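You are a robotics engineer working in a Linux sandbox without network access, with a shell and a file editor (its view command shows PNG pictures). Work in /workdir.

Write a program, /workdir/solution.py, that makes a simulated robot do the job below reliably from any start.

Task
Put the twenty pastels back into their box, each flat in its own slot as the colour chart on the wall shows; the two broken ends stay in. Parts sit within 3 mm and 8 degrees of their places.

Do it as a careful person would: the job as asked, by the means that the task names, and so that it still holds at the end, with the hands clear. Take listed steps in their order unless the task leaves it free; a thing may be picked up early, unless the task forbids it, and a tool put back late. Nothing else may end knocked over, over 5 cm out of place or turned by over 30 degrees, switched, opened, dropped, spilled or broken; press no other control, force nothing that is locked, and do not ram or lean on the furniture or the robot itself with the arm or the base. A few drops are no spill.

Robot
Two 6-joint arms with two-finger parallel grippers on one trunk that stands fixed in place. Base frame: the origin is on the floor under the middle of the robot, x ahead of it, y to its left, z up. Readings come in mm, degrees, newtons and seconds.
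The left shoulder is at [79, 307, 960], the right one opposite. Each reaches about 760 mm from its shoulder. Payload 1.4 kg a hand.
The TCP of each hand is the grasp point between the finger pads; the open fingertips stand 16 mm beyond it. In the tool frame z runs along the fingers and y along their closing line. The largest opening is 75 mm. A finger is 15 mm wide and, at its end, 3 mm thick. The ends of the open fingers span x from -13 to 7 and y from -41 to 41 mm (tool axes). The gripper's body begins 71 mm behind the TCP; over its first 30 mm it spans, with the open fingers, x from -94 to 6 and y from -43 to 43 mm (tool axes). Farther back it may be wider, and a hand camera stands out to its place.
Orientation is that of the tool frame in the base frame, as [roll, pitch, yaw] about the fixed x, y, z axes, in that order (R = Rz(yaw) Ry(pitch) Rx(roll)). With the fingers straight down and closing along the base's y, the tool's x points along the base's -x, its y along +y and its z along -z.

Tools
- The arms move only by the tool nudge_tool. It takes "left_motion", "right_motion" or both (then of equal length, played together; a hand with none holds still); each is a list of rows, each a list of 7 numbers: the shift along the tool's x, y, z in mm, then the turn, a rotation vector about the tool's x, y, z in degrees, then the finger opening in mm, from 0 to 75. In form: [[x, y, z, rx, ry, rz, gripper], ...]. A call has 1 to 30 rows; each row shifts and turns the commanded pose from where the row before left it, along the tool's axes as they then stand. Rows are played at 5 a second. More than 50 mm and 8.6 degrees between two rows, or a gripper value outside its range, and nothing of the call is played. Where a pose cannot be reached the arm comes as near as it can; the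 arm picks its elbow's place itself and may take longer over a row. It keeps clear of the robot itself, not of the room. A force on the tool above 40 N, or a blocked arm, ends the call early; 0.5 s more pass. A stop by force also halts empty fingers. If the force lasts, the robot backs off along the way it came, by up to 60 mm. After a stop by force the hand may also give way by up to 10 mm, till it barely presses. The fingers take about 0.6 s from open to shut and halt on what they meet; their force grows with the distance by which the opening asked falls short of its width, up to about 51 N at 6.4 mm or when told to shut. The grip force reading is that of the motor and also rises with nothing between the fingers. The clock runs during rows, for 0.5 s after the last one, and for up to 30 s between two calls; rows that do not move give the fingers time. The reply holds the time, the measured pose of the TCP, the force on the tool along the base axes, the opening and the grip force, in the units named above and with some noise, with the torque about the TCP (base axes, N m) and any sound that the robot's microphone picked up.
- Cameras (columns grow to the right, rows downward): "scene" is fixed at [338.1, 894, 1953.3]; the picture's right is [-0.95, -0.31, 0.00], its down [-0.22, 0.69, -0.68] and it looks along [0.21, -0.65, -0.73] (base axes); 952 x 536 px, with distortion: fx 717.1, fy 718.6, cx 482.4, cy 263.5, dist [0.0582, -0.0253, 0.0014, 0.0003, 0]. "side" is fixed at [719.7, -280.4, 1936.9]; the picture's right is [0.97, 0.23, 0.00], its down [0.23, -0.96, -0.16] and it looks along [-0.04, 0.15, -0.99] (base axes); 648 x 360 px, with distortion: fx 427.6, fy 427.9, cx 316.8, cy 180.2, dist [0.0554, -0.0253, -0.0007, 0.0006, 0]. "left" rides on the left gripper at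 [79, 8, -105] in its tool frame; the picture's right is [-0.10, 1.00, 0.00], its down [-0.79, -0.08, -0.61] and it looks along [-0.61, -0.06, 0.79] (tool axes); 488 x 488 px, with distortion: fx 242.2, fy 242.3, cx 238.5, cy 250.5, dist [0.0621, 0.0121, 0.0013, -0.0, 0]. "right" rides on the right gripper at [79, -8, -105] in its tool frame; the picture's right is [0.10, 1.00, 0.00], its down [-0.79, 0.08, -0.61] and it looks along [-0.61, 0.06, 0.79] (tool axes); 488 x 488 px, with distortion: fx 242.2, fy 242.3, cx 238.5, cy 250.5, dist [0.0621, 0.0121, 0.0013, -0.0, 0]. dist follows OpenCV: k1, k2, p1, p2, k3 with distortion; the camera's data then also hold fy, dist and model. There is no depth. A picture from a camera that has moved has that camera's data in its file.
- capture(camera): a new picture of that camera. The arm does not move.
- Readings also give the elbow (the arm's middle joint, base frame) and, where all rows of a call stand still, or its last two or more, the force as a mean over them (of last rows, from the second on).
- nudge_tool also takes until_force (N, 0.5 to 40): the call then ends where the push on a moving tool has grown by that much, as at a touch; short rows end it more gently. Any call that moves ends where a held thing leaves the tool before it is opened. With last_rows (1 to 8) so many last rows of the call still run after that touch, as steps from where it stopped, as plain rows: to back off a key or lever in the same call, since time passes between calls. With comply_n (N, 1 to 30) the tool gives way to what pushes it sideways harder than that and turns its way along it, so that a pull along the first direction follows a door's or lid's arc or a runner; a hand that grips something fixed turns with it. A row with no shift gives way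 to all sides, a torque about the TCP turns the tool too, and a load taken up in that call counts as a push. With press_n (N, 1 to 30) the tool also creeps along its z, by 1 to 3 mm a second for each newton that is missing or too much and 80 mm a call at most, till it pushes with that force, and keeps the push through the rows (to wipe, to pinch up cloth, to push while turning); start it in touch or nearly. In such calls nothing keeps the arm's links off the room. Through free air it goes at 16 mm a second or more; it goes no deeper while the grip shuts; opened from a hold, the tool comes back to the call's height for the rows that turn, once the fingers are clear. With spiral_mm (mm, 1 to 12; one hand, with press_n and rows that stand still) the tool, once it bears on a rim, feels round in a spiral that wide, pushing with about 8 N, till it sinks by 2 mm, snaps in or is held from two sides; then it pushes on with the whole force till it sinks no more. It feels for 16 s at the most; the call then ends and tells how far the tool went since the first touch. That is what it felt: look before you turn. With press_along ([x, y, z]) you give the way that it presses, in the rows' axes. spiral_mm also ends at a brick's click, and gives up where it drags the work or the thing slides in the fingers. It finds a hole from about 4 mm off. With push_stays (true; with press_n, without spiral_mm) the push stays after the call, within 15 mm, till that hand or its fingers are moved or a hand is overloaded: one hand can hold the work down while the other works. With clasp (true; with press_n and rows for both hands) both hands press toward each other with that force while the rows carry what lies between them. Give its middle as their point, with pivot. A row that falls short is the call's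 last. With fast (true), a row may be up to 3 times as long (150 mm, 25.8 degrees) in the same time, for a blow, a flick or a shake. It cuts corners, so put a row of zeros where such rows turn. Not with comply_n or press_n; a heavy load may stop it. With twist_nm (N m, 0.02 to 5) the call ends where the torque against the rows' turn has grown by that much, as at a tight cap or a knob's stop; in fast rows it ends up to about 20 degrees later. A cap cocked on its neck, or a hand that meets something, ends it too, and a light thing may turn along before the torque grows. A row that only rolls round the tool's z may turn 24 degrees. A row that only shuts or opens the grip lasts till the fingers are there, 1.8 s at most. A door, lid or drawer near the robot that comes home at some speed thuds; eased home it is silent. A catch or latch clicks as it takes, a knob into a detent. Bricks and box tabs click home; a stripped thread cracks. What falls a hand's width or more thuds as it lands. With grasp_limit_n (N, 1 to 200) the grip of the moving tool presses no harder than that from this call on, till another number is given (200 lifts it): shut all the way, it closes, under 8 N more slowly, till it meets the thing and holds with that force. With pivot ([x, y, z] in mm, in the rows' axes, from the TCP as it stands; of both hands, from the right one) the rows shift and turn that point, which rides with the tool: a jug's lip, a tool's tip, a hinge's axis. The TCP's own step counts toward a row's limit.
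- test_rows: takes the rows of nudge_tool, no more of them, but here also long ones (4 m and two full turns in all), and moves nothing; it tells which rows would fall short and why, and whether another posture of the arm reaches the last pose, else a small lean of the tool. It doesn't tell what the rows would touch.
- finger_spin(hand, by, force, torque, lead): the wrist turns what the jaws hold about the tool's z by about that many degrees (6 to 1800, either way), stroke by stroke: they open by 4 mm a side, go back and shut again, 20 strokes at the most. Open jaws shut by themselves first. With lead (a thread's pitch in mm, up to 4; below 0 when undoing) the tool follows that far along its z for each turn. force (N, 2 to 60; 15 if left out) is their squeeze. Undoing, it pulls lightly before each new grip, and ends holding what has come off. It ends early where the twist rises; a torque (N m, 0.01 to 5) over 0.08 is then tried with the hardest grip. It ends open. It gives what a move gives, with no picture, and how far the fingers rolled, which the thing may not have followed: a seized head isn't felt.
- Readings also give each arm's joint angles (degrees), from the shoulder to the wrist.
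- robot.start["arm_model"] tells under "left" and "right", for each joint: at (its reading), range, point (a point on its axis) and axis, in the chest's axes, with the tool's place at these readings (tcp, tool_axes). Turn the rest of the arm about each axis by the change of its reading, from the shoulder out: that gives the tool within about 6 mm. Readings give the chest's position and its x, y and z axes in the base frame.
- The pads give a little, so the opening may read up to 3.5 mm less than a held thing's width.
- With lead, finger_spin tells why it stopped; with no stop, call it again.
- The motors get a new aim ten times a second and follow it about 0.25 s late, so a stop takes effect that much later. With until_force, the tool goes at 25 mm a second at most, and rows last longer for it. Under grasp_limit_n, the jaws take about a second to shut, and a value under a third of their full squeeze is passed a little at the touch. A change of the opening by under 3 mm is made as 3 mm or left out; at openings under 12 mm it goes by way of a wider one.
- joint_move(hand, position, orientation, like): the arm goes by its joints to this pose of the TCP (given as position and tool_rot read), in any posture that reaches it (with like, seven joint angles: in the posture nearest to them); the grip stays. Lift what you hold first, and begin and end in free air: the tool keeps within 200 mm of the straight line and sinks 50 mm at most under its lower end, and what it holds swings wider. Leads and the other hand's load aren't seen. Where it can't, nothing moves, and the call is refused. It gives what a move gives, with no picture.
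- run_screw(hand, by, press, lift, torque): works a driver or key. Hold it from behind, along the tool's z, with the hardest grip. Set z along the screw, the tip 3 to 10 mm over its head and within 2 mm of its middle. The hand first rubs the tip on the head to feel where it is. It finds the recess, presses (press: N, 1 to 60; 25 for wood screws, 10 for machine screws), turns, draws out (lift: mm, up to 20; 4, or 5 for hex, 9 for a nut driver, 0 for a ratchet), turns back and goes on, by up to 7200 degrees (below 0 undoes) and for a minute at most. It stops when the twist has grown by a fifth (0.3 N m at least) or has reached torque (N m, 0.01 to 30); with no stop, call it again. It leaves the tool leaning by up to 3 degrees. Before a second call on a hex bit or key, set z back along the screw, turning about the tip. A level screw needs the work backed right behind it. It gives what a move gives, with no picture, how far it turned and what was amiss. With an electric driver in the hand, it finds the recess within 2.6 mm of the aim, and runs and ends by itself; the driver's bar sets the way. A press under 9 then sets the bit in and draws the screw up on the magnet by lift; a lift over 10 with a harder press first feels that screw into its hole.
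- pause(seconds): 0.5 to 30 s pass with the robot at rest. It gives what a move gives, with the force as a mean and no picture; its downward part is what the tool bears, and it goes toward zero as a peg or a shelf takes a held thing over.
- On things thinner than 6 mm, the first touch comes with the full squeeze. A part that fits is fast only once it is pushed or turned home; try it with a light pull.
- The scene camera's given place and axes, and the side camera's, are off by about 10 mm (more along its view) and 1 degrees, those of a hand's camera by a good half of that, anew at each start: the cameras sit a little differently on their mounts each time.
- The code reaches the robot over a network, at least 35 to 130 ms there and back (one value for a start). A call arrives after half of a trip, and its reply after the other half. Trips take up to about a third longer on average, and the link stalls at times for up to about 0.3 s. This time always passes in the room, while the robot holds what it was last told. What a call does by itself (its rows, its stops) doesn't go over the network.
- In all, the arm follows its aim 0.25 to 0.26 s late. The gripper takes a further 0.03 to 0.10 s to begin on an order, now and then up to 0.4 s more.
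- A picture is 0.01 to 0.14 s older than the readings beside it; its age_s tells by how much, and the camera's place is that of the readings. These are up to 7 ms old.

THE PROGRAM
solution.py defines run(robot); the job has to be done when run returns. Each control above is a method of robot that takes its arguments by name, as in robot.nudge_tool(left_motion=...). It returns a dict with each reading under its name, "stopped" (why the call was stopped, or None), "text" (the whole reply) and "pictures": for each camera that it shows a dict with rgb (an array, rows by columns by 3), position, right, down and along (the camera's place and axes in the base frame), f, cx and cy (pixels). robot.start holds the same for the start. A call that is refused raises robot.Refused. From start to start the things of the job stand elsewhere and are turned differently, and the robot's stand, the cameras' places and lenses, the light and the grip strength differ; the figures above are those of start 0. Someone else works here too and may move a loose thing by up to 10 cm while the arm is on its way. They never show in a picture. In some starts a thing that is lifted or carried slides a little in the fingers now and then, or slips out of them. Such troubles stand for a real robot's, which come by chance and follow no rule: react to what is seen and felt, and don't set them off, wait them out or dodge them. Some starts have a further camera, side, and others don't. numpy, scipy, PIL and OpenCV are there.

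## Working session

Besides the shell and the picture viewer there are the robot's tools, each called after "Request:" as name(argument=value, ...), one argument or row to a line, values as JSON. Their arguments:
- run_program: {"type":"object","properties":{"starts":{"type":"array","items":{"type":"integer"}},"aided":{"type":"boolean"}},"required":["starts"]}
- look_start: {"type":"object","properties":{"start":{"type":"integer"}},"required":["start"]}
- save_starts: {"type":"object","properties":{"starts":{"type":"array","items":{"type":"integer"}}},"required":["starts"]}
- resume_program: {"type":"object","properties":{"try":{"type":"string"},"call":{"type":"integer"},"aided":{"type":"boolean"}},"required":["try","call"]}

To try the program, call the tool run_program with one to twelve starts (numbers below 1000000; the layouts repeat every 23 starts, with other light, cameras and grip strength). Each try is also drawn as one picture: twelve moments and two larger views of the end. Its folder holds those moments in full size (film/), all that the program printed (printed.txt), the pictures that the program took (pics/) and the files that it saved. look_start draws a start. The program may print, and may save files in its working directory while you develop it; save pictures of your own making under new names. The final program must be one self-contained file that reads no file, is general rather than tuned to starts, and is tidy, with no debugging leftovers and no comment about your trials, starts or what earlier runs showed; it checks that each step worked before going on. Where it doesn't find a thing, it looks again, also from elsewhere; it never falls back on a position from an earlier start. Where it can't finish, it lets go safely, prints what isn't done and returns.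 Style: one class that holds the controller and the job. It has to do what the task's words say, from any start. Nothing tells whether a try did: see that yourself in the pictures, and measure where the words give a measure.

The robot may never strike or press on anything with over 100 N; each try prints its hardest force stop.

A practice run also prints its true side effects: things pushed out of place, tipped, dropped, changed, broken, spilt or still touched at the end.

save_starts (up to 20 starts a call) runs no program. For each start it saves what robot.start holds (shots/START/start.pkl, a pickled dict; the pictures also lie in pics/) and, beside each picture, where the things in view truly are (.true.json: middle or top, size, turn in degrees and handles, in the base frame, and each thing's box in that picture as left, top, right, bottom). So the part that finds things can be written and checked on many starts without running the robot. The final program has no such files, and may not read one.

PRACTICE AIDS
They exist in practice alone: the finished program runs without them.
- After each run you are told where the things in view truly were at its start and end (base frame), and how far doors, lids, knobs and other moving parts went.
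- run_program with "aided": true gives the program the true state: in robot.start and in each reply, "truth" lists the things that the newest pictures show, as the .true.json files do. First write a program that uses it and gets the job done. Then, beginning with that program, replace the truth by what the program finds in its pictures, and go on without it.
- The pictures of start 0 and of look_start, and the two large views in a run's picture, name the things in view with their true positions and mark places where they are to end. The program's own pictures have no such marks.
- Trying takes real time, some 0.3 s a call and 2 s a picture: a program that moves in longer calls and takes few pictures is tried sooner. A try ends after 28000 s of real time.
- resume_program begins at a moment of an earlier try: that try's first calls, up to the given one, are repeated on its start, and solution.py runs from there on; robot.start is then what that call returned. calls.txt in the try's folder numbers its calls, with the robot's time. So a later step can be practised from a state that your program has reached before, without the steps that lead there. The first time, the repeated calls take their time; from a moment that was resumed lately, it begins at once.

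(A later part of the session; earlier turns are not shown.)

```bash
cd /workdir && cat p5_move.py p6_plan.py
```

```text
    # ------------------------------------------------------------------ moving

    def note(self, arm, reply):
        """Take over what a move's reply says about this arm."""
        arm.q = self.read_joints(arm, reply)
        arm.slack = np.where(np.abs(arm.q - arm.aim) > 0.15, np.tanh((arm.q - arm.aim) / 0.3), arm.slack)
        arm.width, arm.grip = reply[arm.hand + '_gripper_width'], reply[arm.hand + '_gripper_force']
        arm.tip = self.tip_pose(arm, arm.q, arm.slack)

    def jump(self, arm, q):
        """Go by the joints; afterwards the robot's aim is known for certain."""
        arm.aim, pose = q, self.chain(arm, q)[0]
        self.note(arm, self.robot.joint_move(hand=arm.hand, position=pose[:3, 3].tolist(), like=np.insert(q, 2, 0).tolist(),
                                             orientation=Rotation.from_matrix(pose[:3, :3]).as_euler('xyz', True).tolist()))

    def play(self, arm, aims, opening=None, **options):
        """Send joint aims as rows. If the robot breaks off, the hand is raised and Mishap tells of it."""
        rows, openings = [], np.broadcast_to(arm.opening if opening is None else opening, len(aims)).astype(float).tolist()
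        for aim, arm.opening in zip(np.clip(aims, arm.limits[:, 0] + 0.7, arm.limits[:, 1] - 0.7), openings):
            step = inverse(self.chain(arm, arm.aim)[0]) @ self.chain(arm, aim)[0]
            shift, spin = step[:3, 3], turn_of(step[:3, :3])
            count = int(max(np.linalg.norm(shift) / 48, np.degrees(np.linalg.norm(spin)) / 8.4)) + 1
            rows += [[*np.round(np.r_[shift @ turn(spin * k / count), np.degrees(spin)] / count, 4).tolist(), arm.opening]
                     for k in range(count)]
            arm.aim = aim
        for first in range(0, len(rows), 30):
            reply = self.robot.nudge_tool(**{arm.hand + '_motion': rows[first:first + 30]}, **options)
            self.note(arm, reply)
            trouble = reply['stopped'] or next((name for name in reply if 'out of reach' in name), None)
            if trouble:
                arm.lost = arm.tip[:3, 3]
                self.jump(arm, self.nearest_joints(arm, raised(arm.tip, max(CARRY - height_of(arm.tip), 0))))
                raise Mishap(f'the {arm.hand} arm was stopped: {trouble}')

    def way(self, arm, start, goal, pace=5.0):
        """Aims from one set of joint angles to another, with the fingertips' height changing evenly."""
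        count = int((np.abs(goal - start) / (0.8, 1, 1, 1.2, 1.2, 1.6)).max() / pace) + 1
        low, high = (self.tip_pose(arm, q)[2, 3] for q in (start, goal))
        aims = []
        for part in np.arange(1, count) / count:
            tip = self.tip_pose(arm, start + part * (goal - start))
            aims.append(self.nearest_joints(arm, raised(tip, low + part * (high - low) - tip[2, 3])))
        return aims + [goal]

    def route(self, arm, goal):
        """Aims that take the hand up to the carrying height, across, and down to these joint angles."""
        stops = [arm.aim]
        for q in (arm.aim, goal):
            tip = self.tip_pose(arm, q)
            if height_of(tip) < CARRY - 5:
                stops.append(self.nearest_joints(arm, raised(tip, CARRY - height_of(tip))))
        stops.append(goal)
        return [aim for a, b in zip(stops, stops[1:]) for aim in self.way(arm, a, b)]

    def travel(self, arm, tip, opening=None):
        q = self.nearest_joints(arm, tip)
        aims = self.route(arm, q)
        self.play(arm, aims[:-1] + [q + arm.lag * np.sign(q - ([arm.aim] + aims)[-2])], opening)
        self.jump(arm, arm.aim)

    def settle(self, arm, tip, free=True, heading=(0, 0, -1)):
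        """Go the last bit to a pose: each joint takes a run-up and is aimed beyond its goal by what friction keeps back."""
        change = self.nearest_joints(arm, tip) - arm.q
        short = np.abs(change) < 1
        way = np.sign(np.where(short, 0.05 + heading @ self.jacobian(*self.chain(arm, arm.q))[:3], change))
        q = self.nearest_joints(arm, tip, -0.8 * way)
        start = np.where(short, q - way, arm.q)
        back = [start - way * arm.lag * short] * 2
        parts = np.minimum(np.linspace(0, 1, 6)[:, None] * (2.5, 1, 1, 1, 2.5, 2.5), 1)
        self.play(arm, back + list(start + parts * (q - start) + way * arm.lag) + [q + way * arm.lag])
        if free:
            arm.lag = np.clip(arm.lag + 0.2 * np.clip((q - arm.q) * way, -0.6, 0.6), 0.5 * LAG, 1.7 * LAG)

    def push(self, arm, tips, force=0.0):
        """Lead the hand through these poses, with the joints' friction made up for; at the last it presses down."""
        aims, last, way = [], arm.q, np.zeros(6)
        for tip in tips:
            q = self.nearest_joints(arm, tip, arm.slack)
            way, last = np.clip(way + (q - last) / 0.2, -1, 1), q
            aims.append(q + arm.lag * way)
        end, points, axes = self.chain(arm, last)
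        down = -self.jacobian(end @ frame(position=(0, 0, TIP)), points, axes)[2]
        self.play(arm, aims + [aims[-1] + part * np.degrees(force * down) / STIFFNESS for part in (0.5, 1)])

    def rise(self, arm, height, opening=None):
        q = self.nearest_joints(arm, raised(arm.tip, height - height_of(arm.tip)))
        lag = arm.lag * np.clip((q - arm.q) / 0.5, -1, 1)
        self.play(arm, [aim + lag for aim in self.way(arm, arm.q, q, 1.5) + [q]], opening)

    def fingers(self, arm, *openings):
        """Let the arm rest where it is, and then move the fingers through these openings."""
        if np.abs(arm.aim - arm.q).max() > 0.15:
            self.play(arm, [arm.q] * 2)
        self.play(arm, [arm.aim] * len(openings), openings)

    @staticmethod
    def around(arm, bearing, distance, height, yaw, lean, roll):
        """A pose given from the arm's foot, mirrored for the left arm."""
        angle = np.radians(-arm.side * bearing)
        place = arm.point[0, :2] + distance * np.array([np.cos(angle), np.sin(angle)])
        return tool_pose((*place, TABLE + height), -arm.side * (bearing + yaw), lean, -arm.side * roll)

    def look(self, arm):
        picture = self.robot.capture(camera=arm.hand)['pictures'][arm.hand]
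        q = self.refine_joints(arm, arm.q, self.picture_pose(picture) @ inverse(arm.mount))
        arm.q, arm.tip = q, self.tip_pose(arm, q, arm.slack)
        return Record(arm=arm, q=q, slack=arm.slack, rgb=np.asarray(picture['rgb']), tones=None, tip=arm.tip,
                      pose=self.camera_pose(arm, q, arm.slack), clear=self.clear_mask(arm, arm.width))

    def use(self, arm):
        """Get the other arm out of this one's way."""
        self.busy = arm
        for other in self.arms:
            if other is not arm and apart(other.tip, self.around(other, *REST)) > 40:
                self.travel(other, self.around(other, *REST))

    def sweep(self, arm):
        self.use(arm)
        views = []
        for pose in SURVEY:
            self.travel(arm, self.around(arm, *pose), 75)
            views.append(self.look(arm))
        return views

    def survey(self):
        """Look over the table with both hands, and calibrate the arms and their cameras from the pictures."""
        views = []
        for arm in self.arms:
            self.jump(arm, self.nearest_joints(arm, self.around(arm, *REST)))
        for arm in self.arms:
            own = self.sweep(arm)
            self.find_fingers(arm, own)
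            for view in own:
                view.pose, view.clear = self.camera_pose(arm, view.q, view.slack), self.clear_mask(arm, 75)
            arm.wood = np.median([self.wood_tone(view)[:2] for view in own], 0)
            views += own
        views = self.calibrate(views)
        for arm in self.arms:
            arm.tip = self.tip_pose(arm, arm.q, arm.slack)
        return views

    def watch(self, place, yaw=0):
        """A picture of this place of the table from the nearer arm, with the hand turned by that angle."""
        arm = min(self.arms, key=lambda arm: np.hypot(*(place[:2] - arm.point[0, :2])))
        x, y = place[:2] - arm.point[0, :2]
        bearing, distance = -arm.side * np.degrees(np.arctan2(y, x)), np.hypot(x, y)
        poses = [self.around(arm, bearing, max(distance - short, 300), 105, yaw, lean, 0)
                 for short in range(0, 600, 25) for lean in ((0, 10, 20, 30) if yaw == 0 else (0,))]
        self.use(arm)
        self.travel(arm, next((pose for pose in poses if self.ease(arm, pose) > 1), poses[-1]), 75)
        return self.look(arm)

    # ------------------------------------------------------------------ planning

    def map_table(self, views):
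        """Note for each place how far it is from the table's edge and from the things that are not of the job."""
        tones, seen, self.grid = self.table_map(views, TABLE)
        free = seen & (np.abs(tones[..., :2]) < (0.25, 0.38)).all(2)
        free |= self.box_distance(self.box, self.grid) < 12
        for pastel in self.pastels:
            if pastel.pose is not None:
                free |= self.pastel_distance(pastel, self.grid) < 10
        free = cv2.morphologyEx(np.uint8(free), cv2.MORPH_CLOSE, np.ones((4, 4)))
        self.room = 4 * (distance_transform_edt(free) - distance_transform_edt(1 - free))

    def table_room(self, points):
        return map_coordinates(self.room, ((points[..., :2] - self.grid[0, 0, :2]) / 4).T, order=1).T

    @staticmethod
    def box_distance(box, points):
        return (np.abs(apply(inverse(box), points)[..., :2]) - BOX).max(-1)

    @staticmethod
    def pastel_distance(pastel, points):
        local = apply(inverse(pastel.pose), points)
        return np.hypot(np.maximum(np.abs(local[..., 0]) - pastel.length / 2 + 3, 0), local[..., 1]) - SIDE / 2

    def loose_room(self, points, pastel, boxes):
        """How far points are from the other pastels on the table and from the box at these poses."""
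        return np.min([self.box_distance(box, points) for box in boxes]
                      + [self.pastel_distance(other, points) for other in self.pastels
                         if other is not pastel and other.pose is not None and not other.home], 0)

    @staticmethod
    def grasp_pose(pose, grasp):
        height = TABLE + (BITE if height_of(pose) < SIDE else FOAM) + 6 * abs(np.sin(np.radians(grasp.lean)))
        place = pose @ flat(0, 0, grasp.turn, 0) @ flat(grasp.shift, 0, 0, 0)
        return tool_pose((*place[:2, 3], height), yaw_of(place), grasp.lean, grasp.roll)

    def grasp_ease(self, pose, grasp):
        tip = self.grasp_pose(pose, grasp)
        ease = self.ease(grasp.arm, raised(tip, 25))
        return ease if ease < 0 else min(ease, self.ease(grasp.arm, tip))

    def grasp_opening(self, pastel, grasp):
        """The opening that leaves the fingers most room around the pastel, and that room."""
        tip = self.grasp_pose(pastel.pose, grasp)
        width = pastel.length + 3 if grasp.turn % 180 else SIDE
        if height_of(pastel.pose) > SIDE:
            return width + 11, -5.0 * bool(grasp.turn % 180)
        options = []
        for play in (10, 8, 6, 4):
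            points = apply(tip, [(x, side * (width / 2 + play + 4), 0) for x in (-12, 0, 10) for side in (-1, 1)])
            options.append((min(play, self.loose_room(points, pastel, [self.box]).min()), min(width + 2 * play, 75)))
        return max(options)[::-1]

    @staticmethod
    def make_entry(pastel, grasp):
        """The pose in the box in which the end that the fingers are near, tilted down, is about to enter its slot."""
        outward = np.sign(pastel.slot[1])
        back = (pastel.slot_length - pastel.size) / 2 if pastel.worn else BACK
        point = np.r_[pastel.slot + (0, outward * (pastel.slot_length / 2 - back)), FOAM]
        return Record(point=point, outward=outward, short=pastel.size < SHORT, pose=twist([*point, -outward * TILT, 0, 0])
                      @ flat(0, -outward * pastel.size / 2, 90 * outward * np.sign(grasp.shift), SIDE / 2))

    def entry_ease(self, box, pastel, grasp):
        centre = flat(0, 0, 0, TABLE + SIDE / 2)
        tip = (box @ self.make_entry(pastel, grasp).pose @ inverse(centre)
               @ self.grasp_pose(centre, make_grasp(grasp.arm, 0, grasp.lean, 0, grasp.shift)))
        return min(self.ease(grasp.arm, raised(tip, rise)) for rise in (16, -10))

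    @staticmethod
    def end_grasps(pastel, arm, leans, turns):
        shift = pastel.size / 2 - HOLD - 3 * pastel.worn
        return [make_grasp(arm, turn, lean, 0, side * shift) for lean, turn, side in product(leans, turns, (1, -1))]

    @staticmethod
    def slot_pose(pastel, along, lean):
        """The pose in the box of shut fingers that stand on the foam in line with a slot, this far out from its inner end."""
        x, y = pastel.slot + (min(lean / 5, 3), np.sign(pastel.slot[1]) * (along - pastel.slot_length / 2))
        return tool_pose((x, y, FOAM + 6.5 * np.sin(np.radians(lean))), 0, lean)

    def find_shover(self, pastel):
        """The arm, and its lean, that best reaches the foam around this pastel's slot."""
        options = []
        for arm, lean in product(self.arms, range(15, 42, 5)):
            ease = min(self.ease(arm, self.box @ raised(self.slot_pose(pastel, along, lean), rise))
                       for along, rise in product((-BEHIND, 11), (25, -6)))
            options.append((100 * min(ease, 0) + min(ease, 5) - 0.5 * lean + 6 * (arm is self.busy), arm, lean))
        return max(options, key=lambda option: option[0])[1:]

    def placers(self, box, pastel):
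        """For each arm that reaches the pastel's slot, the grasp with the least lean that does."""
        return list(filter(None, (next((grasp for grasp in self.end_grasps(pastel, arm, LEANS, [0])
                                        if self.entry_ease(box, pastel, grasp) > 0), None) for arm in self.arms)))

    def plan_work(self):
        """Choose where the box has to be drawn for the arms to reach all of its slots."""
        outline = np.array([(x * BOX[0], y * BOX[1], 0) for x in np.linspace(-1, 1, 9) for y in (-1, 1)])
        options = []
        for slant in (0, -0.09, 0.09, -0.18, 0.18):
            poses = []
            for distance in range(0, 400, 8):
                pose = self.home @ flat(-distance, slant * distance, 0, 0)
                room = self.table_room(apply(pose, outline if slant else outline[:2] * (1, 0.6, 1)))
                hand = pose @ tool_pose((self.pastels[9].slot[0] - 8, 0, FOAM), 0, 30)
                if distance > 30 and min(room.min(), self.stand_room(hand)) < 1:
                    break
                poses.append((distance, pose))
            for distance, pose in poses[::-4][:3]:
                self.work = pose
                lean = max(min((abs(grasp.lean) for grasp in self.placers(pose, self.pastels[k])), default=90) for k in (0, 10))
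                options.append((lean + 50 * abs(slant) + 0.02 * distance, pose))
        self.work = min(options, key=lambda option: option[0])[1]

    def lane(self):
        """Poses of the box on its ways between where it stood, where it stands and where it is filled."""
        stops = [pose[:3, 3] for pose in (self.home, self.box, self.work)]
        return [self.box] + [frame(self.work[:3, :3], place) for a, b in combinations(stops, 2)
                             for place in np.linspace(a, b, int(np.linalg.norm(a - b) / 25) + 2)]

    def plan_placing(self, pastel):
        """A grasp by which the pastel can go straight into its slot, or None."""
        options = []
        for arm in self.arms if height_of(pastel.pose) < SIDE else ():
            for grasp in self.end_grasps(pastel, arm, LEANS, (0, 180)):
                ease = self.grasp_ease(pastel.pose, grasp)
                room = self.grasp_opening(pastel, grasp)[1] if ease > 2 * pastel.fumbles else 0
                entry = self.entry_ease(self.box, pastel, grasp) if room > 1 else 0
                if entry > 0:
                    options.append((min(ease, 6) + min(entry, 8) + min(room, 5) - 0.4 * abs(grasp.lean)
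                                    + (arm is self.busy), grasp))
        return max(options, key=lambda option: option[0], default=(0, None))[1]

    def find_spot(self, pastel, grasp, placer):
        """A free pose on the table where the one grasp can lay the pastel and the other take it, or None."""
        places = self.grid[::4, ::4].reshape(-1, 3)
        far = np.max([np.hypot(*(places - arm.point[0])[:, :2].T) for arm in (grasp.arm, placer.arm)], 0)
        usable = (self.table_room(places) > 25) & (far < 620)
        places, far, boxes, spots = places[usable], far[usable], self.lane(), []
        for yaw in range(0, 180, 30):
            points = places[:, None] + apply(flat(0, 0, yaw, 0), [(x, 0, 0) for x in (-25, -12, 0, 12, 25)])
            room = np.minimum(self.loose_room(points, pastel, boxes), self.table_room(points) - 10).min(1)
            cost = np.abs(far - 400) + 0.2 * np.hypot(*(places - self.work[:3, 3])[:, :2].T) - 12 * np.minimum(room, 32)
            spots += [(cost[k], flat(*places[k, :2], yaw, TABLE + SIDE / 2)) for k in np.nonzero(room > 22)[0]]
        level = make_grasp(grasp.arm, grasp.turn, grasp.lean)
        for _, spot in sorted(spots, key=lambda option: option[0])[:300]:
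            poses = (spot, spot @ flat(0, 0, 180, 0))
            if any(self.grasp_ease(pose, placer) > 3 for pose in poses):
                for pose in poses:
                    if self.grasp_ease(pose, level) > 2:
                        return pose
        return None

    def plan_ferrying(self, pastel):
        """A grasp, and a free spot where it can lay the pastel, if possible for an arm that reaches its slot."""
        grasps = []
        for arm, turn, lean, roll in product(self.arms, (0, 180, 90, 270), (0, 14, 26, 38, -14, -26), (0, 10, -10)):
            grasp = make_grasp(arm, turn, lean, roll)
            ease = self.grasp_ease(pastel.pose, grasp)
            if ease > 0:
                room = self.grasp_opening(pastel, grasp)[1]
                grasps.append((abs(lean) + 1.5 * abs(roll) + 20 * bool(turn % 180) - 8 * min(room, 5)
                               - (2 + 3 * pastel.fumbles) * min(ease, 6), grasp))
        placers = self.placers(self.work if self.staged is None else self.box, pastel)
        options = [(cost + 0.7 * abs(placer.lean) + 6 * (placer.arm is not grasp.arm), grasp, placer)
                   for cost, grasp in sorted(grasps, key=lambda option: option[0])[:5] for placer in placers]
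        options += [(cost + 100, grasp, make_grasp(grasp.arm)) for cost, grasp in grasps]
        for _, grasp, placer in sorted(options, key=lambda option: option[0])[:14]:
            spot = self.find_spot(pastel, grasp, placer)
            if spot is not None:
                return grasp, spot
        raise Mishap(f'there is no way to fetch the {pastel.name} pastel')
```

```bash
cd /workdir && cat p7_act.py
```

```text
    # ------------------------------------------------------------------ handling the pastels

    def approach(self, pastel, grasp):
        """Bring the open fingers over the pastel, and its pose up to date from there."""
        arm = grasp.arm
        self.use(arm)
        for _ in range(3):
            expected, pastel.last = pastel.pose, pastel.pose[:3, 3]
            self.travel(arm, raised(self.grasp_pose(expected, grasp), 30), self.grasp_opening(pastel, grasp)[0])
            view = self.look(arm)
            if height_of(expected) > SIDE:
                before = self.box
                self.track_box(view)
                pastel.pose = self.box @ inverse(before) @ expected
            seen = self.find_near(view, pastel)
            if height_of(expected) < SIDE and self.box_distance(self.box, expected[:3, 3]) < pastel.size / 2 + 15:
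                beside = self.find_near(self.without_box(view), pastel)
                seen = seen if beside is None else beside
            if seen is not None or height_of(expected) < SIDE:
                pastel.pose = seen
            if pastel.pose is None:
                pastel.misses.append(expected)
                break
            if self.grasp_ease(pastel.pose, grasp) < -2.2:
                raise Mishap(f'the {pastel.name} pastel lies out of reach for this grasp')
            if apart(pastel.pose, expected) < 12 and pastel.pose[:2, 0] @ expected[:2, 0] > 0.97:
                return
        raise Mishap(f'the {pastel.name} pastel is not where it was')

    def pick(self, pastel, grasp):
        arm = grasp.arm
        pastel.fumbles += 1
        self.approach(pastel, grasp)
        order = self.prime(arm)
        origin, pastel.pose = pastel.pose, None
        goal, opening, on_table = self.grasp_pose(origin, grasp), arm.opening, height_of(origin) < SIDE
        if not on_table:
            tips = apply(inverse(self.box) @ goal, [(0, side * (opening / 2 + 4), 0) for side in (-1, 1)])[:, :2]
            goal[:3, 3] -= self.box[:3, :2] @ (tips - tips.clip(2 - BOX, BOX - 2)).sum(0).clip(-4, 4)
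            pastel.entered = apart(origin, self.on_slot(pastel)) < 20
        for attempt in range(6):
            self.settle(arm, raised(goal, 0 if on_table else -2), on_table)
            miss = arm.tip[:3, 3] - goal[:3, 3]
            self.say('settle', miss, arm.lag)
            if ((abs(miss[2]) < 1.1 + 0.2 * attempt if on_table else miss[2] < 0.3 + 0.8 * attempt)
                    and np.hypot(*miss[:2]) < 3.5 + 0.5 * attempt):
                break
            self.rise(arm, height_of(goal) + 24)
        else:
            raise Mishap(f'the fingers do not get down beside the {pastel.name} pastel')
        widths = pastel.size + np.arange(1, -3, -1) if grasp.turn % 180 else [SIDE] if on_table else [DIAGONAL, SIDE]
        level = inverse(self.grasp_pose(origin, make_grasp(arm, grasp.turn, grasp.lean))) @ origin
        arm.held = Record(pastel=pastel, grasp=grasp, origin=origin, pose=level)
        if not self.grip(arm, [order + round(width - SIDE) for width in widths]):
            arm.held = None
            self.fingers(arm, opening)
            self.rise(arm, CARRY)
            pastel.misses.append(origin)
            raise Mishap(f'the fingers have missed the {pastel.name} pastel')
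        arm.held.pose = frame(level[:3, :3], apply(inverse(arm.tip), origin[:3, 3]) * (1, 0, 1))
        self.rise(arm, height_of(goal) + 36)
        self.check_hold(arm)
        pastel.entered, pastel.fumbles = False, 0

    def prime(self, arm):
        """The order that makes the fingers press lightly on a pastel.

        They move in whole millimetres from where they stand, and a hard grip crushes it. Each long stroke shifts that
        grid, so they are shut and opened till it suits."""
        opening = arm.opening
        for attempt in range(18):
            if 0.75 - 0.1 * (attempt // 6) < arm.width % 1 < 0.96:
                self.say('primed', attempt, arm.width)
                return 7.43 + arm.width % 1
            self.play(arm, [arm.aim] * 3, [0, 75 if attempt % 4 == 3 else 45, opening - (attempt + 1) % 3])
        return 8.35

    def grip(self, arm, orders):
        """Shut the fingers to these openings in turn, till they hold something."""
        for order in orders:
            if order + 3.5 > arm.width:
                self.fingers(arm, order + 5)
            self.fingers(arm, order)
            self.say('grip', order, arm.width, arm.grip)
            if self.holds(arm):
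                return True
        return False

    @staticmethod
    def holds(arm):
        return arm.grip > 4

    def check_hold(self, arm):
        if not self.holds(arm):
            arm.lost = arm.tip[:3, 3]
            raise Mishap(f'the {arm.held.pastel.name} pastel is not properly in the fingers')

    def lay(self, arm, pose):
        pastel, tip = arm.held.pastel, pose @ inverse(arm.held.pose)
        self.travel(arm, raised(tip, 25))
        self.settle(arm, raised(tip, -1), False)
        laid = arm.tip @ arm.held.pose
        self.say('lay', height_of(laid) - 5)
        self.fingers(arm, min(arm.width + 16, 75))
        arm.held, pastel.pose = None, flat(*laid[:2, 3], yaw_of(laid), TABLE + SIDE / 2)
        self.rise(arm, 40)

    def ferry(self, pastel):
        """Move a pastel to a spot that is out of the box's way, and from where it can be put in."""
        grasp, spot = self.plan_ferrying(pastel)
        self.say('FERRY', pastel.name, grasp.arm.hand, grasp.turn, grasp.lean, grasp.roll, pastel.pose[:3, 3], spot[:2, 3])
        self.pick(pastel, grasp)
        grasp.arm.held.origin = spot
        self.lay(grasp.arm, spot)

    def hover(self, arm, place, heading=(0, 0, -1)):
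        """Bring the hand to this pose over the box, and the box's pose up to date from there; gives the picture."""
        for _ in range(3):
            self.settle(arm, self.box @ place, True, heading)
            view = self.look(arm)
            self.track_box(view)
            if apart(arm.tip, self.box @ place) < 8:
                break
        return view

    def dip(self, arm, entry, shift, heading):
        """Lower the held pastel's outer end onto its slot; gives how far off that end is seen to be."""
        hold = arm.held.pose @ flat(0, 0, arm.held.grasp.turn, 0)
        self.settle(arm, self.box @ frame(position=shift) @ entry.pose @ inverse(hold), False, heading)
        self.check_hold(arm)
        self.rep(arm, entry, 'read')
        view = self.look(arm)
        self.track_box(view)
        self.centre_hold(view)
        self.rep(arm, entry, 'dip')
        hold = arm.held.pose @ flat(0, 0, arm.held.grasp.turn, 0)
        return apply(inverse(self.box) @ arm.tip @ hold @ inverse(entry.pose), entry.point) - entry.point

    def press(self, arm, entry, off):
        """Press the low end down into the slot; gives how high over the foam the pastel's axis then is at the fingers."""
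        held = arm.held
        aside = self.box[:3, 1] * entry.outward * (BACK - entry.outward * off[1] + 3) * entry.short
        slide = [frame(position=part * aside) @ raised(arm.tip, part * max(-4.5 - off[2], -0.5)) for part in np.linspace(0.2, 1, 5)]
        down = [raised(slide[-1] if entry.short else arm.tip, part * min(-7 - off[2], -3)) for part in (0.3, 0.6, 1)]
        self.push(arm, slide * entry.short + down, 3)
        self.rep(arm, entry, 'press')
        hold = held.pose @ flat(0, 0, held.grasp.turn, 0)
        return apply(inverse(self.box) @ arm.tip @ hold, (held.grasp.shift, 0, 0))[2] - FOAM

    def enter(self, arm):
        """Get the outer end of the held pastel into its slot, and let go of it there."""
        held, pastel = arm.held, arm.held.pastel
        entry = self.make_entry(pastel, held.grasp)
        self.say('INSERT', pastel.name, arm.hand, held.grasp.lean, int(held.grasp.shift))
        over = raised(entry.pose @ inverse(held.pose @ flat(0, 0, held.grasp.turn, 0)), 16)
        self.travel(arm, self.box @ raised(over, 20))
        # A short one comes in from the inner side, so that it cannot drag the broken end out of its place.
        heading = 0.3 * entry.short * entry.outward * self.box[:3, 1] - (0, 0, 1)
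        self.centre_hold(self.hover(arm, over, heading))
        if self.entry_ease(self.box, pastel, held.grasp) < -3:
            raise Mishap(f'the slot of the {pastel.name} pastel is out of reach')
        shift, presses = np.array([0, 0, -4.0 - entry.short]), 0
        for attempt in range(14):
            off = self.dip(arm, entry, shift, heading)
            if (abs(off[0]) < 0.5 + 0.02 * attempt and abs(off[1]) < (1.2 if pastel.worn else 3)
                    and off[2] < (-3.3 if entry.short else -1.7) + 0.1 * attempt):
                height = self.press(arm, entry, off)
                self.say('pressed', height)
                if height < (1.2 + 0.4 * presses if entry.short else 2):
                    self.fingers(arm, 20)
                    arm.held, pastel.entered, pastel.misses = None, True, []
                    return self.rise(arm, FOAM + 30)
                presses += 1
            shift[:2] -= (0.5 if attempt < 3 else 0.3) * off[:2].clip(-2, 2)
            self.rise(arm, over[2, 3])
            if presses == 3:
                break
        raise Mishap(f'the {pastel.name} pastel does not go into its slot')

    def on_slot(self, pastel):
        return self.box @ flat(*pastel.slot, 90, FOAM + SIDE / 2)

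    def shove(self, arm, pastel, lean, beyond):
        """Push the pastel's raised end along until it drops, by opening the fingers behind it."""
        self.settle(arm, self.box @ raised(self.slot_pose(pastel, -BEHIND, lean), 3), False)
        place = apply(inverse(self.box), arm.tip[:3, 3])
        gap = (pastel.slot[1] - place[1]) * np.sign(pastel.slot[1]) - pastel.slot_length / 2
        self.say('   shove from', place[0] - pastel.slot[0], gap, place[2] - FOAM, arm.hand, lean, self.true(pastel))
        reach = 2 * (gap + beyond - 3)
        self.fingers(arm, reach / 2, reach, 0)

    def pat(self, arm, pastel, lean, force):
        """Press the pastel down near its inner end; tells whether it feels level with the foam."""
        place = self.box @ self.slot_pose(pastel, 11, lean)
        self.push(arm, [raised(arm.tip, 10), raised(arm.tip, 20), raised(place, 23)])
        self.settle(arm, raised(place, -5), False)
        height = apply(inverse(self.box) @ arm.tip, FINGER[0, :4])[:, 2].min()
        if force and height > FOAM + 1.6:
            self.push(arm, [raised(arm.tip, -3), raised(arm.tip, -6)], force)
            height = apply(inverse(self.box) @ arm.tip, FINGER[0, :4])[:, 2].min()
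        self.say('PAT', pastel.name, height, force, self.true(pastel, True))
        self.rise(arm, FOAM + 30)
        return height < FOAM + 1.6

    def face(self, pastel):
        """Bring a hand with shut fingers over this pastel's slot; gives the arm, its lean and its pose for looking."""
        arm, lean = self.find_shover(pastel)
        over = raised(self.slot_pose(pastel, -BEHIND, lean), 25)
        self.use(arm)
        self.travel(arm, self.box @ raised(over, 20), 0)
        return arm, lean, over

    def seat(self, pastel):
        """Get a pastel that has entered its slot to lie flat in it; failing that, note where it is to be picked up."""
        arm, lean, over = self.face(pastel)
        level = False
        for attempt in range(4):
            state = self.slot_state(self.hover(arm, over), pastel)
            self.say('STATE', pastel.name, state, self.dbg[0], self.true(pastel))
            if state == 'flat' and (level or pastel.colour[2] > 0):
                pastel.home = True
                return
            if attempt == 3 or state != 'raised' and attempt > 1 - level:
                break
            if state == 'raised' and not level and (attempt or not pastel.worn):
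                self.shove(arm, pastel, lean, 2 + attempt)
            level = self.pat(arm, pastel, lean, 3 * attempt)
            self.push(arm, [self.box @ raised(over, 18)])
        pastel.entered, pastel.last = False, self.on_slot(pastel)[:3, 3]
        pastel.pose = None if state == 'empty' and level else self.on_slot(pastel)
        raise Mishap(f'the {pastel.name} pastel does not lie flat in its slot')

    def search(self, pastel):
        """Look for a pastel around where it last was, on the box, and then all over the table."""
        views = []
        places = [self.box[:3, 3]] if pastel.last is None else [pastel.last, self.box[:3, 3]]
        for yaw, place in product((0, 70, -70), places):
            views.append(self.watch(place, yaw))
            self.identify(views)
            if pastel.pose is not None:
                return
        found = [seen for view in views for seen in self.sightings(view, [pastel], FOAM)
                 if self.unlike(pastel, seen.colour, seen.length) < 4 and all(apart(seen.pose, miss) > 10 for miss in pastel.misses)]
        if not found or self.box_distance(self.box, places[0]) > 0 or pastel.last is None:
            for arm in self.arms:
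                self.identify(self.sweep(arm))
                if pastel.pose is not None:
                    return
        if found:
            pastel.pose = min(found, key=lambda seen: self.unlike(pastel, seen.colour, seen.length) + 10 * seen.misfit).pose
            return
        raise Mishap(f'the {pastel.name} pastel is nowhere to be seen')

    # ------------------------------------------------------------------ handling the box

    def track_box(self, view):
        """Bring the box's pose up to date from a close picture."""
        box = self.fit_box([view], self.box)
        if box is None:
            self.box_lost = True
            raise Mishap('the box is not where it was')
        self.say('box', apply(inverse(self.box), box[:3, 3])[:2], height_of(box), yaw_of(box) - yaw_of(self.box), self.share, 'drift', apply(inverse(self.work), box[:3, 3])[:2], yaw_of(box) - yaw_of(self.work))
        self.box = box

    def find_box(self):
        views = []
        for yaw in (0, 60, -60):
            views.append(self.watch(self.box[:3, 3], yaw))
            box = self.fit_box(views, self.box)
            box = self.fit_box(views, self.spot_box(views)) if box is None else box
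            if box is not None:
                self.box, self.box_lost = flattened(box), False
                return
        raise Mishap('the box is nowhere to be seen')

    def confirm_box(self, arm):
        """Before the fingers go down to the box: if it doesn't show where it was, have it looked for once more."""
        box = self.fit_box([self.look(arm)], self.box)
        self.say('confirm', self.share, None if box is None else apart(box, self.box))
        self.box_doubted = not self.box_doubted and (box is None or apart(box, self.box) > 20)
        if self.box_doubted:
            raise Mishap('the box is not where it was')

    def stroke(self, start, goal, along, height, choice):
        """The arm, and its poses from first to last, for leading the box by both fingertips at this place of it."""
        def tip(box, lean):
            return box @ tool_pose((along, 0, height + 6 * np.sin(np.radians(lean))), 0, lean)

        options = []
        for arm in self.arms:
            leans = [next((lean for lean in choice if self.ease(arm, tip(box, lean)) > 0), None) for box in (start, goal)]
            if None not in leans:
                options.append((sum(leans) - 0.01 * arm.side * start[1, 3], arm, leans))
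        if not options:
            raise Mishap('the box is out of reach')
        _, arm, leans = min(options, key=lambda option: option[0])
        change = inverse(start) @ goal
        return arm, [tip(start @ frame(turn(part * turn_of(change[:3, :3])), part * change[:3, 3]), np.interp(part, (0, 1), leans))
                     for part in np.linspace(0, 1, int(apart(start, goal) / 11) + 2)]

    def pull_box(self):
        """Draw the box near, with a fingertip in each slot of its front row."""
        arm, tips = self.stroke(self.box, self.work @ flat(-8, 0, 0, 0), self.pastels[9].slot[0] + 5, FOAM - 5, range(30, 47, 2))
        self.use(arm)
        self.travel(arm, raised(tips[0], 30), 64)
        self.confirm_box(arm)
        self.settle(arm, raised(tips[0], -5), False)
        self.box_moved = True
        self.push(arm, [raised(tip, -7) for tip in tips])
        self.say('pulled', arm.hand, arm.tip[:3, 3] - tips[-1][:3, 3])
        self.fingers(arm, 64)
        self.rise(arm, CARRY)
        self.box = self.work
        self.find_box()

    def push_box(self):
        """Slide the box back to where it stood, with both fingertips on its front wall."""
        arm, tips = self.stroke(self.box @ flat(-12, 0, 0, 0), self.home, -BOX[0] - 5, 8, [*range(14, 47, 2), *range(12, -9, -2)])
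        self.use(arm)
        self.travel(arm, raised(tips[0], 30), 70)
        self.confirm_box(arm)
        self.settle(arm, tips[0])
        self.push(arm, tips)
        self.say('pushed', arm.hand, arm.tip[:3, 3] - tips[-1][:3, 3])
        self.push(arm, [tips[-1] @ frame(position=(0, 0, -back)) for back in (10, 25)])
        self.rise(arm, CARRY)
        self.box = self.home
        self.find_box()
```

```bash
cd /workdir && cat p8_job.py p4_box.py
```

```text
    # ------------------------------------------------------------------ the job

    def attempt(self, step, *arguments):
        """Do a step; after a mishap, get the hands empty."""
        try:
            step(*arguments)
        except (Mishap, self.robot.Refused) as mishap:
            self.say('MISHAP', str(mishap))
            for arm in self.arms:
                self.empty(arm)

    def empty(self, arm):
        """Lay down what the hand still holds, or note where it was lost."""
        for _ in range(3):
            if arm.held is None:
                return
            if arm.grip < 3:
                arm.held.pastel.last = arm.lost
                break
            try:
                self.lay(arm, arm.held.origin)
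            except (Mishap, self.robot.Refused):
                continue
        arm.held = None
        self.fingers(arm, 40)

    def take_stock(self):
        views = self.survey()
        self.identify(views)
        rough = self.spot_box(views)
        self.box = self.fit_box(views, rough)
        if self.box is None:
            self.box = rough
            self.find_box()
        self.home = self.box = flattened(self.box)
        self.map_table(views)
        self.plan_work()
        self.say('missing', [p.name for p in self.pastels if p.pose is None], self.home[:2, 3], self.work[:2, 3])

    def in_lane(self, pastel):
        if pastel.pose is None:
            return not pastel.home and not pastel.entered
        return min(self.box_distance(box, apply(pastel.pose, self.corners(pastel.size))).min() for box in self.lane()) < 17

    def blocking(self):
        return [pastel for pastel in self.pastels if pastel.tries < 4 and self.in_lane(pastel)]

    def clear(self, pastel):
        pastel.tries += 1
        if pastel.pose is None:
            self.search(pastel)
        if self.in_lane(pastel):
            self.ferry(pastel)

    def clear_lane(self):
        while blocking := self.blocking():
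            self.attempt(self.clear, min(blocking, key=lambda pastel: (pastel.tries, self.crowding(pastel))))

    def fetch_box(self):
        """Clear the way, and draw the box to where the hands reach all of its slots."""
        for _ in range(6):
            self.clear_lane()
            self.identify([self.watch((self.box[:3, 3] + self.work[:3, 3]) / 2)])
            self.find_box()
            if not self.box_moved and apart(self.box, self.home) > 20:
                self.home = self.box
                self.plan_work()
            if not self.blocking():
                self.mark()
                self.attempt(self.pull_box)
            self.say('box off', apply(inverse(self.work), self.box[:3, 3]), yaw_of(self.box) - yaw_of(self.work))
            if self.box_moved and apply(inverse(self.work), self.box[:3, 3])[0] < 20:
                break
        self.staged = self.box

    def strayed(self):
        """Whether the box has moved or turned too far while it was being filled."""
        change = inverse(self.staged) @ self.box
        return apart(self.staged, self.box) > 45 or abs(yaw_of(change)) > 10

    def square_box(self):
        """Set the box straight again, by sliding it back and drawing it near anew."""
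        self.say('SQUARE')
        self.staged = None
        for pastel in self.pastels:
            pastel.tries = 0
        self.clear_lane()
        self.return_box()
        self.fetch_box()

    def crowding(self, pastel):
        """How awkward it is to take this pastel next: for its neighbours, or for a change of hands."""
        if pastel.pose is None:
            return 0
        room = self.loose_room(apply(pastel.pose, [(0, -15, 0), (0, 15, 0)]), pastel, [self.box]).min()
        return max(8 - room, 0) - 0.004 * self.busy.side * pastel.pose[1, 3]

    def advance(self, loose):
        """Put the handiest of these pastels into its slot, or at least bring it nearer to that."""
        drift = apply(inverse(self.work), self.box[:3, 3])[1]
        loose.sort(key=lambda pastel: 5 * pastel.tries + self.crowding(pastel) + 0.15 * drift * np.sign(pastel.slot[1])
                   - 12 * (pastel.pose is None)
                   - 99 * (pastel.entered or pastel.pose is not None and height_of(pastel.pose) > SIDE))
        pastel = loose[0]
        pastel.tries += 1
        if self.box_lost:
            self.find_box()
        if not pastel.entered:
            if pastel.pose is None:
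                self.search(pastel)
            grasp = self.plan_placing(pastel)
            if grasp is None:
                return self.ferry(pastel)
            self.pick(pastel, grasp)
            self.enter(grasp.arm)
        self.seat(pastel)

    def review(self):
        """Look at the filled slots once more; a pastel that doesn't show flat in its own is taken up again."""
        unseen = [pastel for pastel in self.pastels if pastel.home]
        while unseen:
            first = min(unseen, key=lambda pastel: abs(pastel.slot[0] - max(other.slot[0] for other in unseen) + 19))
            arm, _, over = self.face(first)
            view = self.hover(arm, over)
            states = {pastel.index: self.slot_state(view, pastel) for pastel in unseen if abs(pastel.slot[0] - first.slot[0]) < 45}
            self.say('REVIEW', first.name, {self.pastels[k].name: s for k, s in states.items()})
            first.home = states[first.index] == 'flat'
            unseen = [pastel for pastel in unseen if pastel is not first and states.get(pastel.index) != 'flat']
            self.rise(arm, CARRY)

    def fill_box(self):
        for pastel in self.pastels:
            pastel.tries = 0
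        squarings = 0
        for last in (False, True):
            while loose := [pastel for pastel in self.pastels if not pastel.home and pastel.tries < 10]:
                self.mark()
                if squarings < 3 and (self.staged is None or self.strayed()) and not any(pastel.entered for pastel in loose):
                    squarings += 1
                    self.attempt(self.square_box)
                else:
                    self.attempt(self.advance, loose)
            if not last:
                self.mark()
                self.attempt(self.review)

    def return_box(self):
        for _ in range(6):
            self.find_box()
            self.say('box from home', apply(inverse(self.home), self.box[:3, 3]), yaw_of(self.box) - yaw_of(self.home))
            if apart(self.box, self.home) < 25:
                return
            self.mark()
            self.attempt(self.push_box)

    def withdraw(self):
        for arm in self.arms:
            self.empty(arm)
            self.travel(arm, self.around(arm, *REST), 75)

    def run(self):
        for step in (self.take_stock, self.fetch_box, self.fill_box, self.return_box, self.withdraw):
            if self.home is not None or step in (self.take_stock, self.withdraw):
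                try:
                    step()
                except (Mishap, self.robot.Refused) as mishap:
                    print('Broke off a step:', mishap)
        left = [pastel.name for pastel in self.pastels if not pastel.home]
        print('Not in their slots: ' + ', '.join(left) if left else 'All twenty pastels are in their slots.')
        if self.home is not None and apart(self.box, self.home) > 40:
            print('The box is not back in its place.')
    # ------------------------------------------------------------------ seeing the box and the table

    def table_map(self, views, height):
        """Tones of all views laid on one level plane, as a weighted mean, with each cell's place."""
        total, weights = 0, 1e-6
        for view in views:
            tones, clear, grid = self.plan_view(view, self.tones(view), flat(560, 0, 0, height), (400, 660), 4)
            way = view.pose[:3, 3] - grid
            weight = clear * (way[..., 2] / np.linalg.norm(way, axis=2)) ** 6
            total, weights = total + np.clip(tones, -2, 2) * weight[..., None], weights + weight
        return total / weights[..., None], weights > 1e-3, grid

    def spot_box(self, views):
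        """The rough pose of the box: the darkest oblong of its size that hasn't the wood's hue."""
        tones, seen, grid = self.table_map(views, TABLE + FOAM)
        dark = np.float32(seen * np.where((tones[..., 2] < -0.7) & (tones[..., 1] < -0.3) & (tones[..., 1] > -1.4), 1, -1))
        wood = np.float32(seen & (np.abs(tones[..., :2]) < (0.2, 0.3)).all(2))
        cells = np.stack(np.meshgrid(*[np.arange(-160, 161, 4)] * 2, indexing='ij'), -1)
        best = (-np.inf,)
        for yaw in range(-40, 41, 2):
            out = (np.abs(cells @ flat(0, 0, yaw)[:2, :2]) - BOX).max(2)
            score = (cv2.filter2D(dark, -1, np.float32(out < 0), borderType=cv2.BORDER_CONSTANT)
                     + cv2.filter2D(wood, -1, np.float32((out > 0) & (out < 24)), borderType=cv2.BORDER_CONSTANT))
            best = max(best, (score.max(), yaw, score.argmax()))
        return flat(*grid.reshape(-1, 3)[best[2], :2], best[1])

    def box_edges(self, eye):
        """Points of the box's outline and of the slots' edges that show from this place, each with its way to the light."""
        def oblong(middle, half, height, counts):
            return [(*(middle + half * (normal + part * np.eye(2)[1 - axis])), height, *normal, 0)
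                    for axis in (0, 1) for normal in (np.eye(2)[axis], -np.eye(2)[axis])
                    for part in np.linspace(-1, 1, 2 * counts[axis] + 1)[1::2]]

        outline = oblong(0, BOX, RIM, (14, 22))
        empty = [edge for pastel in self.pastels if not pastel.home
                 for edge in oblong(pastel.slot, np.array([SLOT_WIDTH, pastel.slot_length]) / 2, FOAM, (4, 1))]
        filled = [edge for pastel in self.pastels if pastel.home and pastel.colour[2] > -0.4
                  for edge in oblong(pastel.slot, np.array([SIDE, pastel.size]) / 2, FOAM, (3, 1))]
        points, normals = np.split(np.array(outline + empty + filled), 2, axis=1)
        outer, bright = np.arange(len(points)) < len(outline), np.arange(len(points)) >= len(outline + empty)
        facing = ((points - eye) * normals).sum(1)
        points[outer & (facing < 0), 2] = 0
        normals[bright] *= -1
        over_rim = points + (eye - points) * (RIM - FOAM) / (eye[2] - FOAM)
        shows = outer | ((bright | (facing > 0.15 * eye[2])) & (np.abs(over_rim[:, :2]) < BOX - 4).all(1))
        return points[shows], normals[shows], outer[shows]

    def edge_profiles(self, view, box, offsets):
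        """For each edge point in sight, how steeply the picture brightens at these offsets from it."""
        eye = apply(inverse(box), view.pose[:3, 3])
        points, normals, outer = self.box_edges(eye)
        along = np.cross((0, 0, 1), normals)
        where = self.pixels(view, apply(box, points[:, None, None] + offsets[:, None, None] * normals[:, None, None]
                                        + np.linspace(-3, 3, 5)[:, None] * along[:, None, None]))[..., ::-1].T
        clear = map_coordinates(view.clear, where, order=0).min(0).T > 0
        light = (view.rgb / np.float32(255)) ** GAMMA
        red, green, blue = (map_coordinates(light[..., k], where, order=1).mean(0).T for k in range(3))
        levels = red + (green + blue) * ~outer[:, None]
        slope = gaussian_filter1d(levels, 2.0, order=1)
        reddening = maximum_filter1d(gaussian_filter1d((red - blue) / (red + blue + 0.003), 2.0, order=1), 7)
        contrast = np.where(outer[:, None], 2 * reddening, slope / (gaussian_filter1d(levels, 4.0) + 0.003)) * clear
        way = points - eye
        weight = np.minimum(1, 170 * eye[2] / (way ** 2).sum(1)) * clear[:, len(offsets) // 2]
        push = np.c_[normals[:, :2], -(way * normals).sum(1) / way[:, 2]]
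        lever = np.c_[push, np.radians(np.cross(points, push))]
        keep = weight > 0.25
        return [part[keep] for part in (slope, contrast, weight, lever, outer, points)]

    def all_profiles(self, views, box, offsets):
        return map(np.concatenate, zip(*[self.edge_profiles(view, box, offsets) for view in views]))

    def refine_box(self, views, box):
        """Fit the box's pose to the edges close by; with it comes the share of them that agree."""
        moved = np.zeros(6)
        for half in (3.5, 2.5, 1.5, 1.5):
            offsets = np.arange(-half - 2, half + 2.1, EDGE_STEP)
            slope, contrast, weight, lever, outer, points = self.all_profiles(views, box, offsets)
            peak = 8 + slope[:, 8:-8].argmax(1)
            good = (peak > 8) & (peak < len(offsets) - 9) & (contrast[np.arange(len(peak)), peak] > np.where(outer, 0.06, 0.03))
            if good.sum() < 15 or outer.sum() < 8:
                return 0.0, box
            change = fit(lambda x: ((lever @ x - offsets[peak])[good] * weight[good], (moved + x) / BOX_SPREAD),
                         np.zeros(6), 0.1 + 0.15 * half, 4)
            box, moved = box @ twist(change), moved + change
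        agree = np.where(outer, contrast[:, 8:-8].max(1) > 0.1 * weight, good & (np.abs(lever @ change - offsets[peak]) < 1))
        ends = outer & (np.abs(lever[:, 0]) > 0.5)
        shares = [(weight @ (agree & group) + 0.6) / (weight @ group + 1) for group in (~outer, outer & ~ends, ends)]
        self.dbg = Record(points=points, outer=outer, good=good, agree=agree, moved=moved, lever=lever, shares=shares)
        return np.mean(shares) * (min(shares) > 0.4), box

    def slide_box(self, views, box):
        """The pose within two centimetres of this one at which the box's edges show most strongly."""
        offsets = np.arange(-31, 31.1, EDGE_STEP)
        _, contrast, weight, lever, outer, points = self.all_profiles(views, box, offsets)
        gain = maximum_filter1d(np.clip(contrast, 0, np.where(outer, 0.3, 0.1)[:, None]), 5) * weight[:, None]
        shifts, best = np.array(list(product(range(-21, 22), repeat=2))), (-1,)
        for yaw in np.linspace(-7, 7, 22):
            index = np.round((shifts @ lever[:, :2].T + yaw * lever[:, 5] - offsets[0]) / EDGE_STEP).astype(int)
            total = gain[np.arange(len(gain)), index.clip(0, len(offsets) - 1)].sum(1)
            best = max(best, (total.max(), *shifts[total.argmax()], yaw))
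        return box @ flat(*best[1:], 0)

    def fit_box(self, views, box):
        """The box's pose from its edges, looked for around the given one; None where they don't fit."""
        fits = [self.refine_box(views, flattened(box))]
        if fits[0][0] < 0.85:
            fits.append(self.refine_box(views, self.slide_box(views, flattened(box))))
        share, box = max(fits, key=lambda found: found[0])
        self.share = share
        return box if share > 0.7 else None

    def find_edge(self, view, pose, points, way, first, last):
        """How far from these points of a thing, along that way, the picture's colour changes most steeply."""
        offsets = np.arange(first - 1, last + 1.05, 0.1)
        where = self.pixels(view, apply(pose, np.array(points) + offsets[:, None, None] * way))[..., ::-1].T
        light = (view.rgb / np.float32(255)) ** GAMMA
        profiles = [map_coordinates(light[..., k], where, order=1).mean(0) for k in range(3)]
        return offsets[10 + np.linalg.norm(gaussian_filter1d(profiles, 5, order=1), axis=0)[10:-10].argmax()]

    def centre_hold(self, view):
        """Bring up to date how far off the hand's middle the fingers hold a pastel, going by its two upper edges."""
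        arm, held = view.arm, view.arm.held
        end = held.pastel.size / 2
        places = np.sign(held.pose[0, 0]) * np.linspace(9 - held.grasp.shift, min(end - 1.5, 19 - held.grasp.shift), 12)
        right, left = [self.find_edge(view, view.tip @ held.pose, [(x, y, SIDE / 2) for x in places], (0, 1, 0), -2.5, 2.5)
                       for y in (-SIDE / 2, SIDE / 2)]
        if abs(left - right) < 0.55 and not held.pastel.worn:
            arm.offsets.append(held.pose[1, 3] + held.pose[1, 1] * (left + right) / 2)
        held.pose[1, 3] = np.median(arm.offsets[-9:] or [0])

    def slot_state(self, view, pastel):
        """What a slanting view from the front shows of a pastel in its slot, going by where its far edge appears."""
        span = pastel.size * (0.7 if pastel.worn else 1)
        edges = np.array([self.find_edge(view, self.box, [(*pastel.slot + (0, part * span), FOAM) for part in parts],
                                         (1, 0, 0), 2.5, 11) for parts in np.linspace(-0.3, 0.3, 27).reshape(3, 9)])
        colour, foam = [self.top_colour(view, raised(self.on_slot(pastel), -SIDE) @ flat(0, -behind, 0, 0), span)
                        for behind in (0, 9.5)]
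        self.dbg = edges, colour, foam
        if colour is None or foam is None:
            return 'hidden'
        if np.sort(np.abs(edges - 5.2))[2 - pastel.worn] > 1.6:
            return 'raised'
        return 'flat' if self.unlike(pastel, colour) < 6 and colour[2] > foam[2] - 0.2 else 'empty'
```

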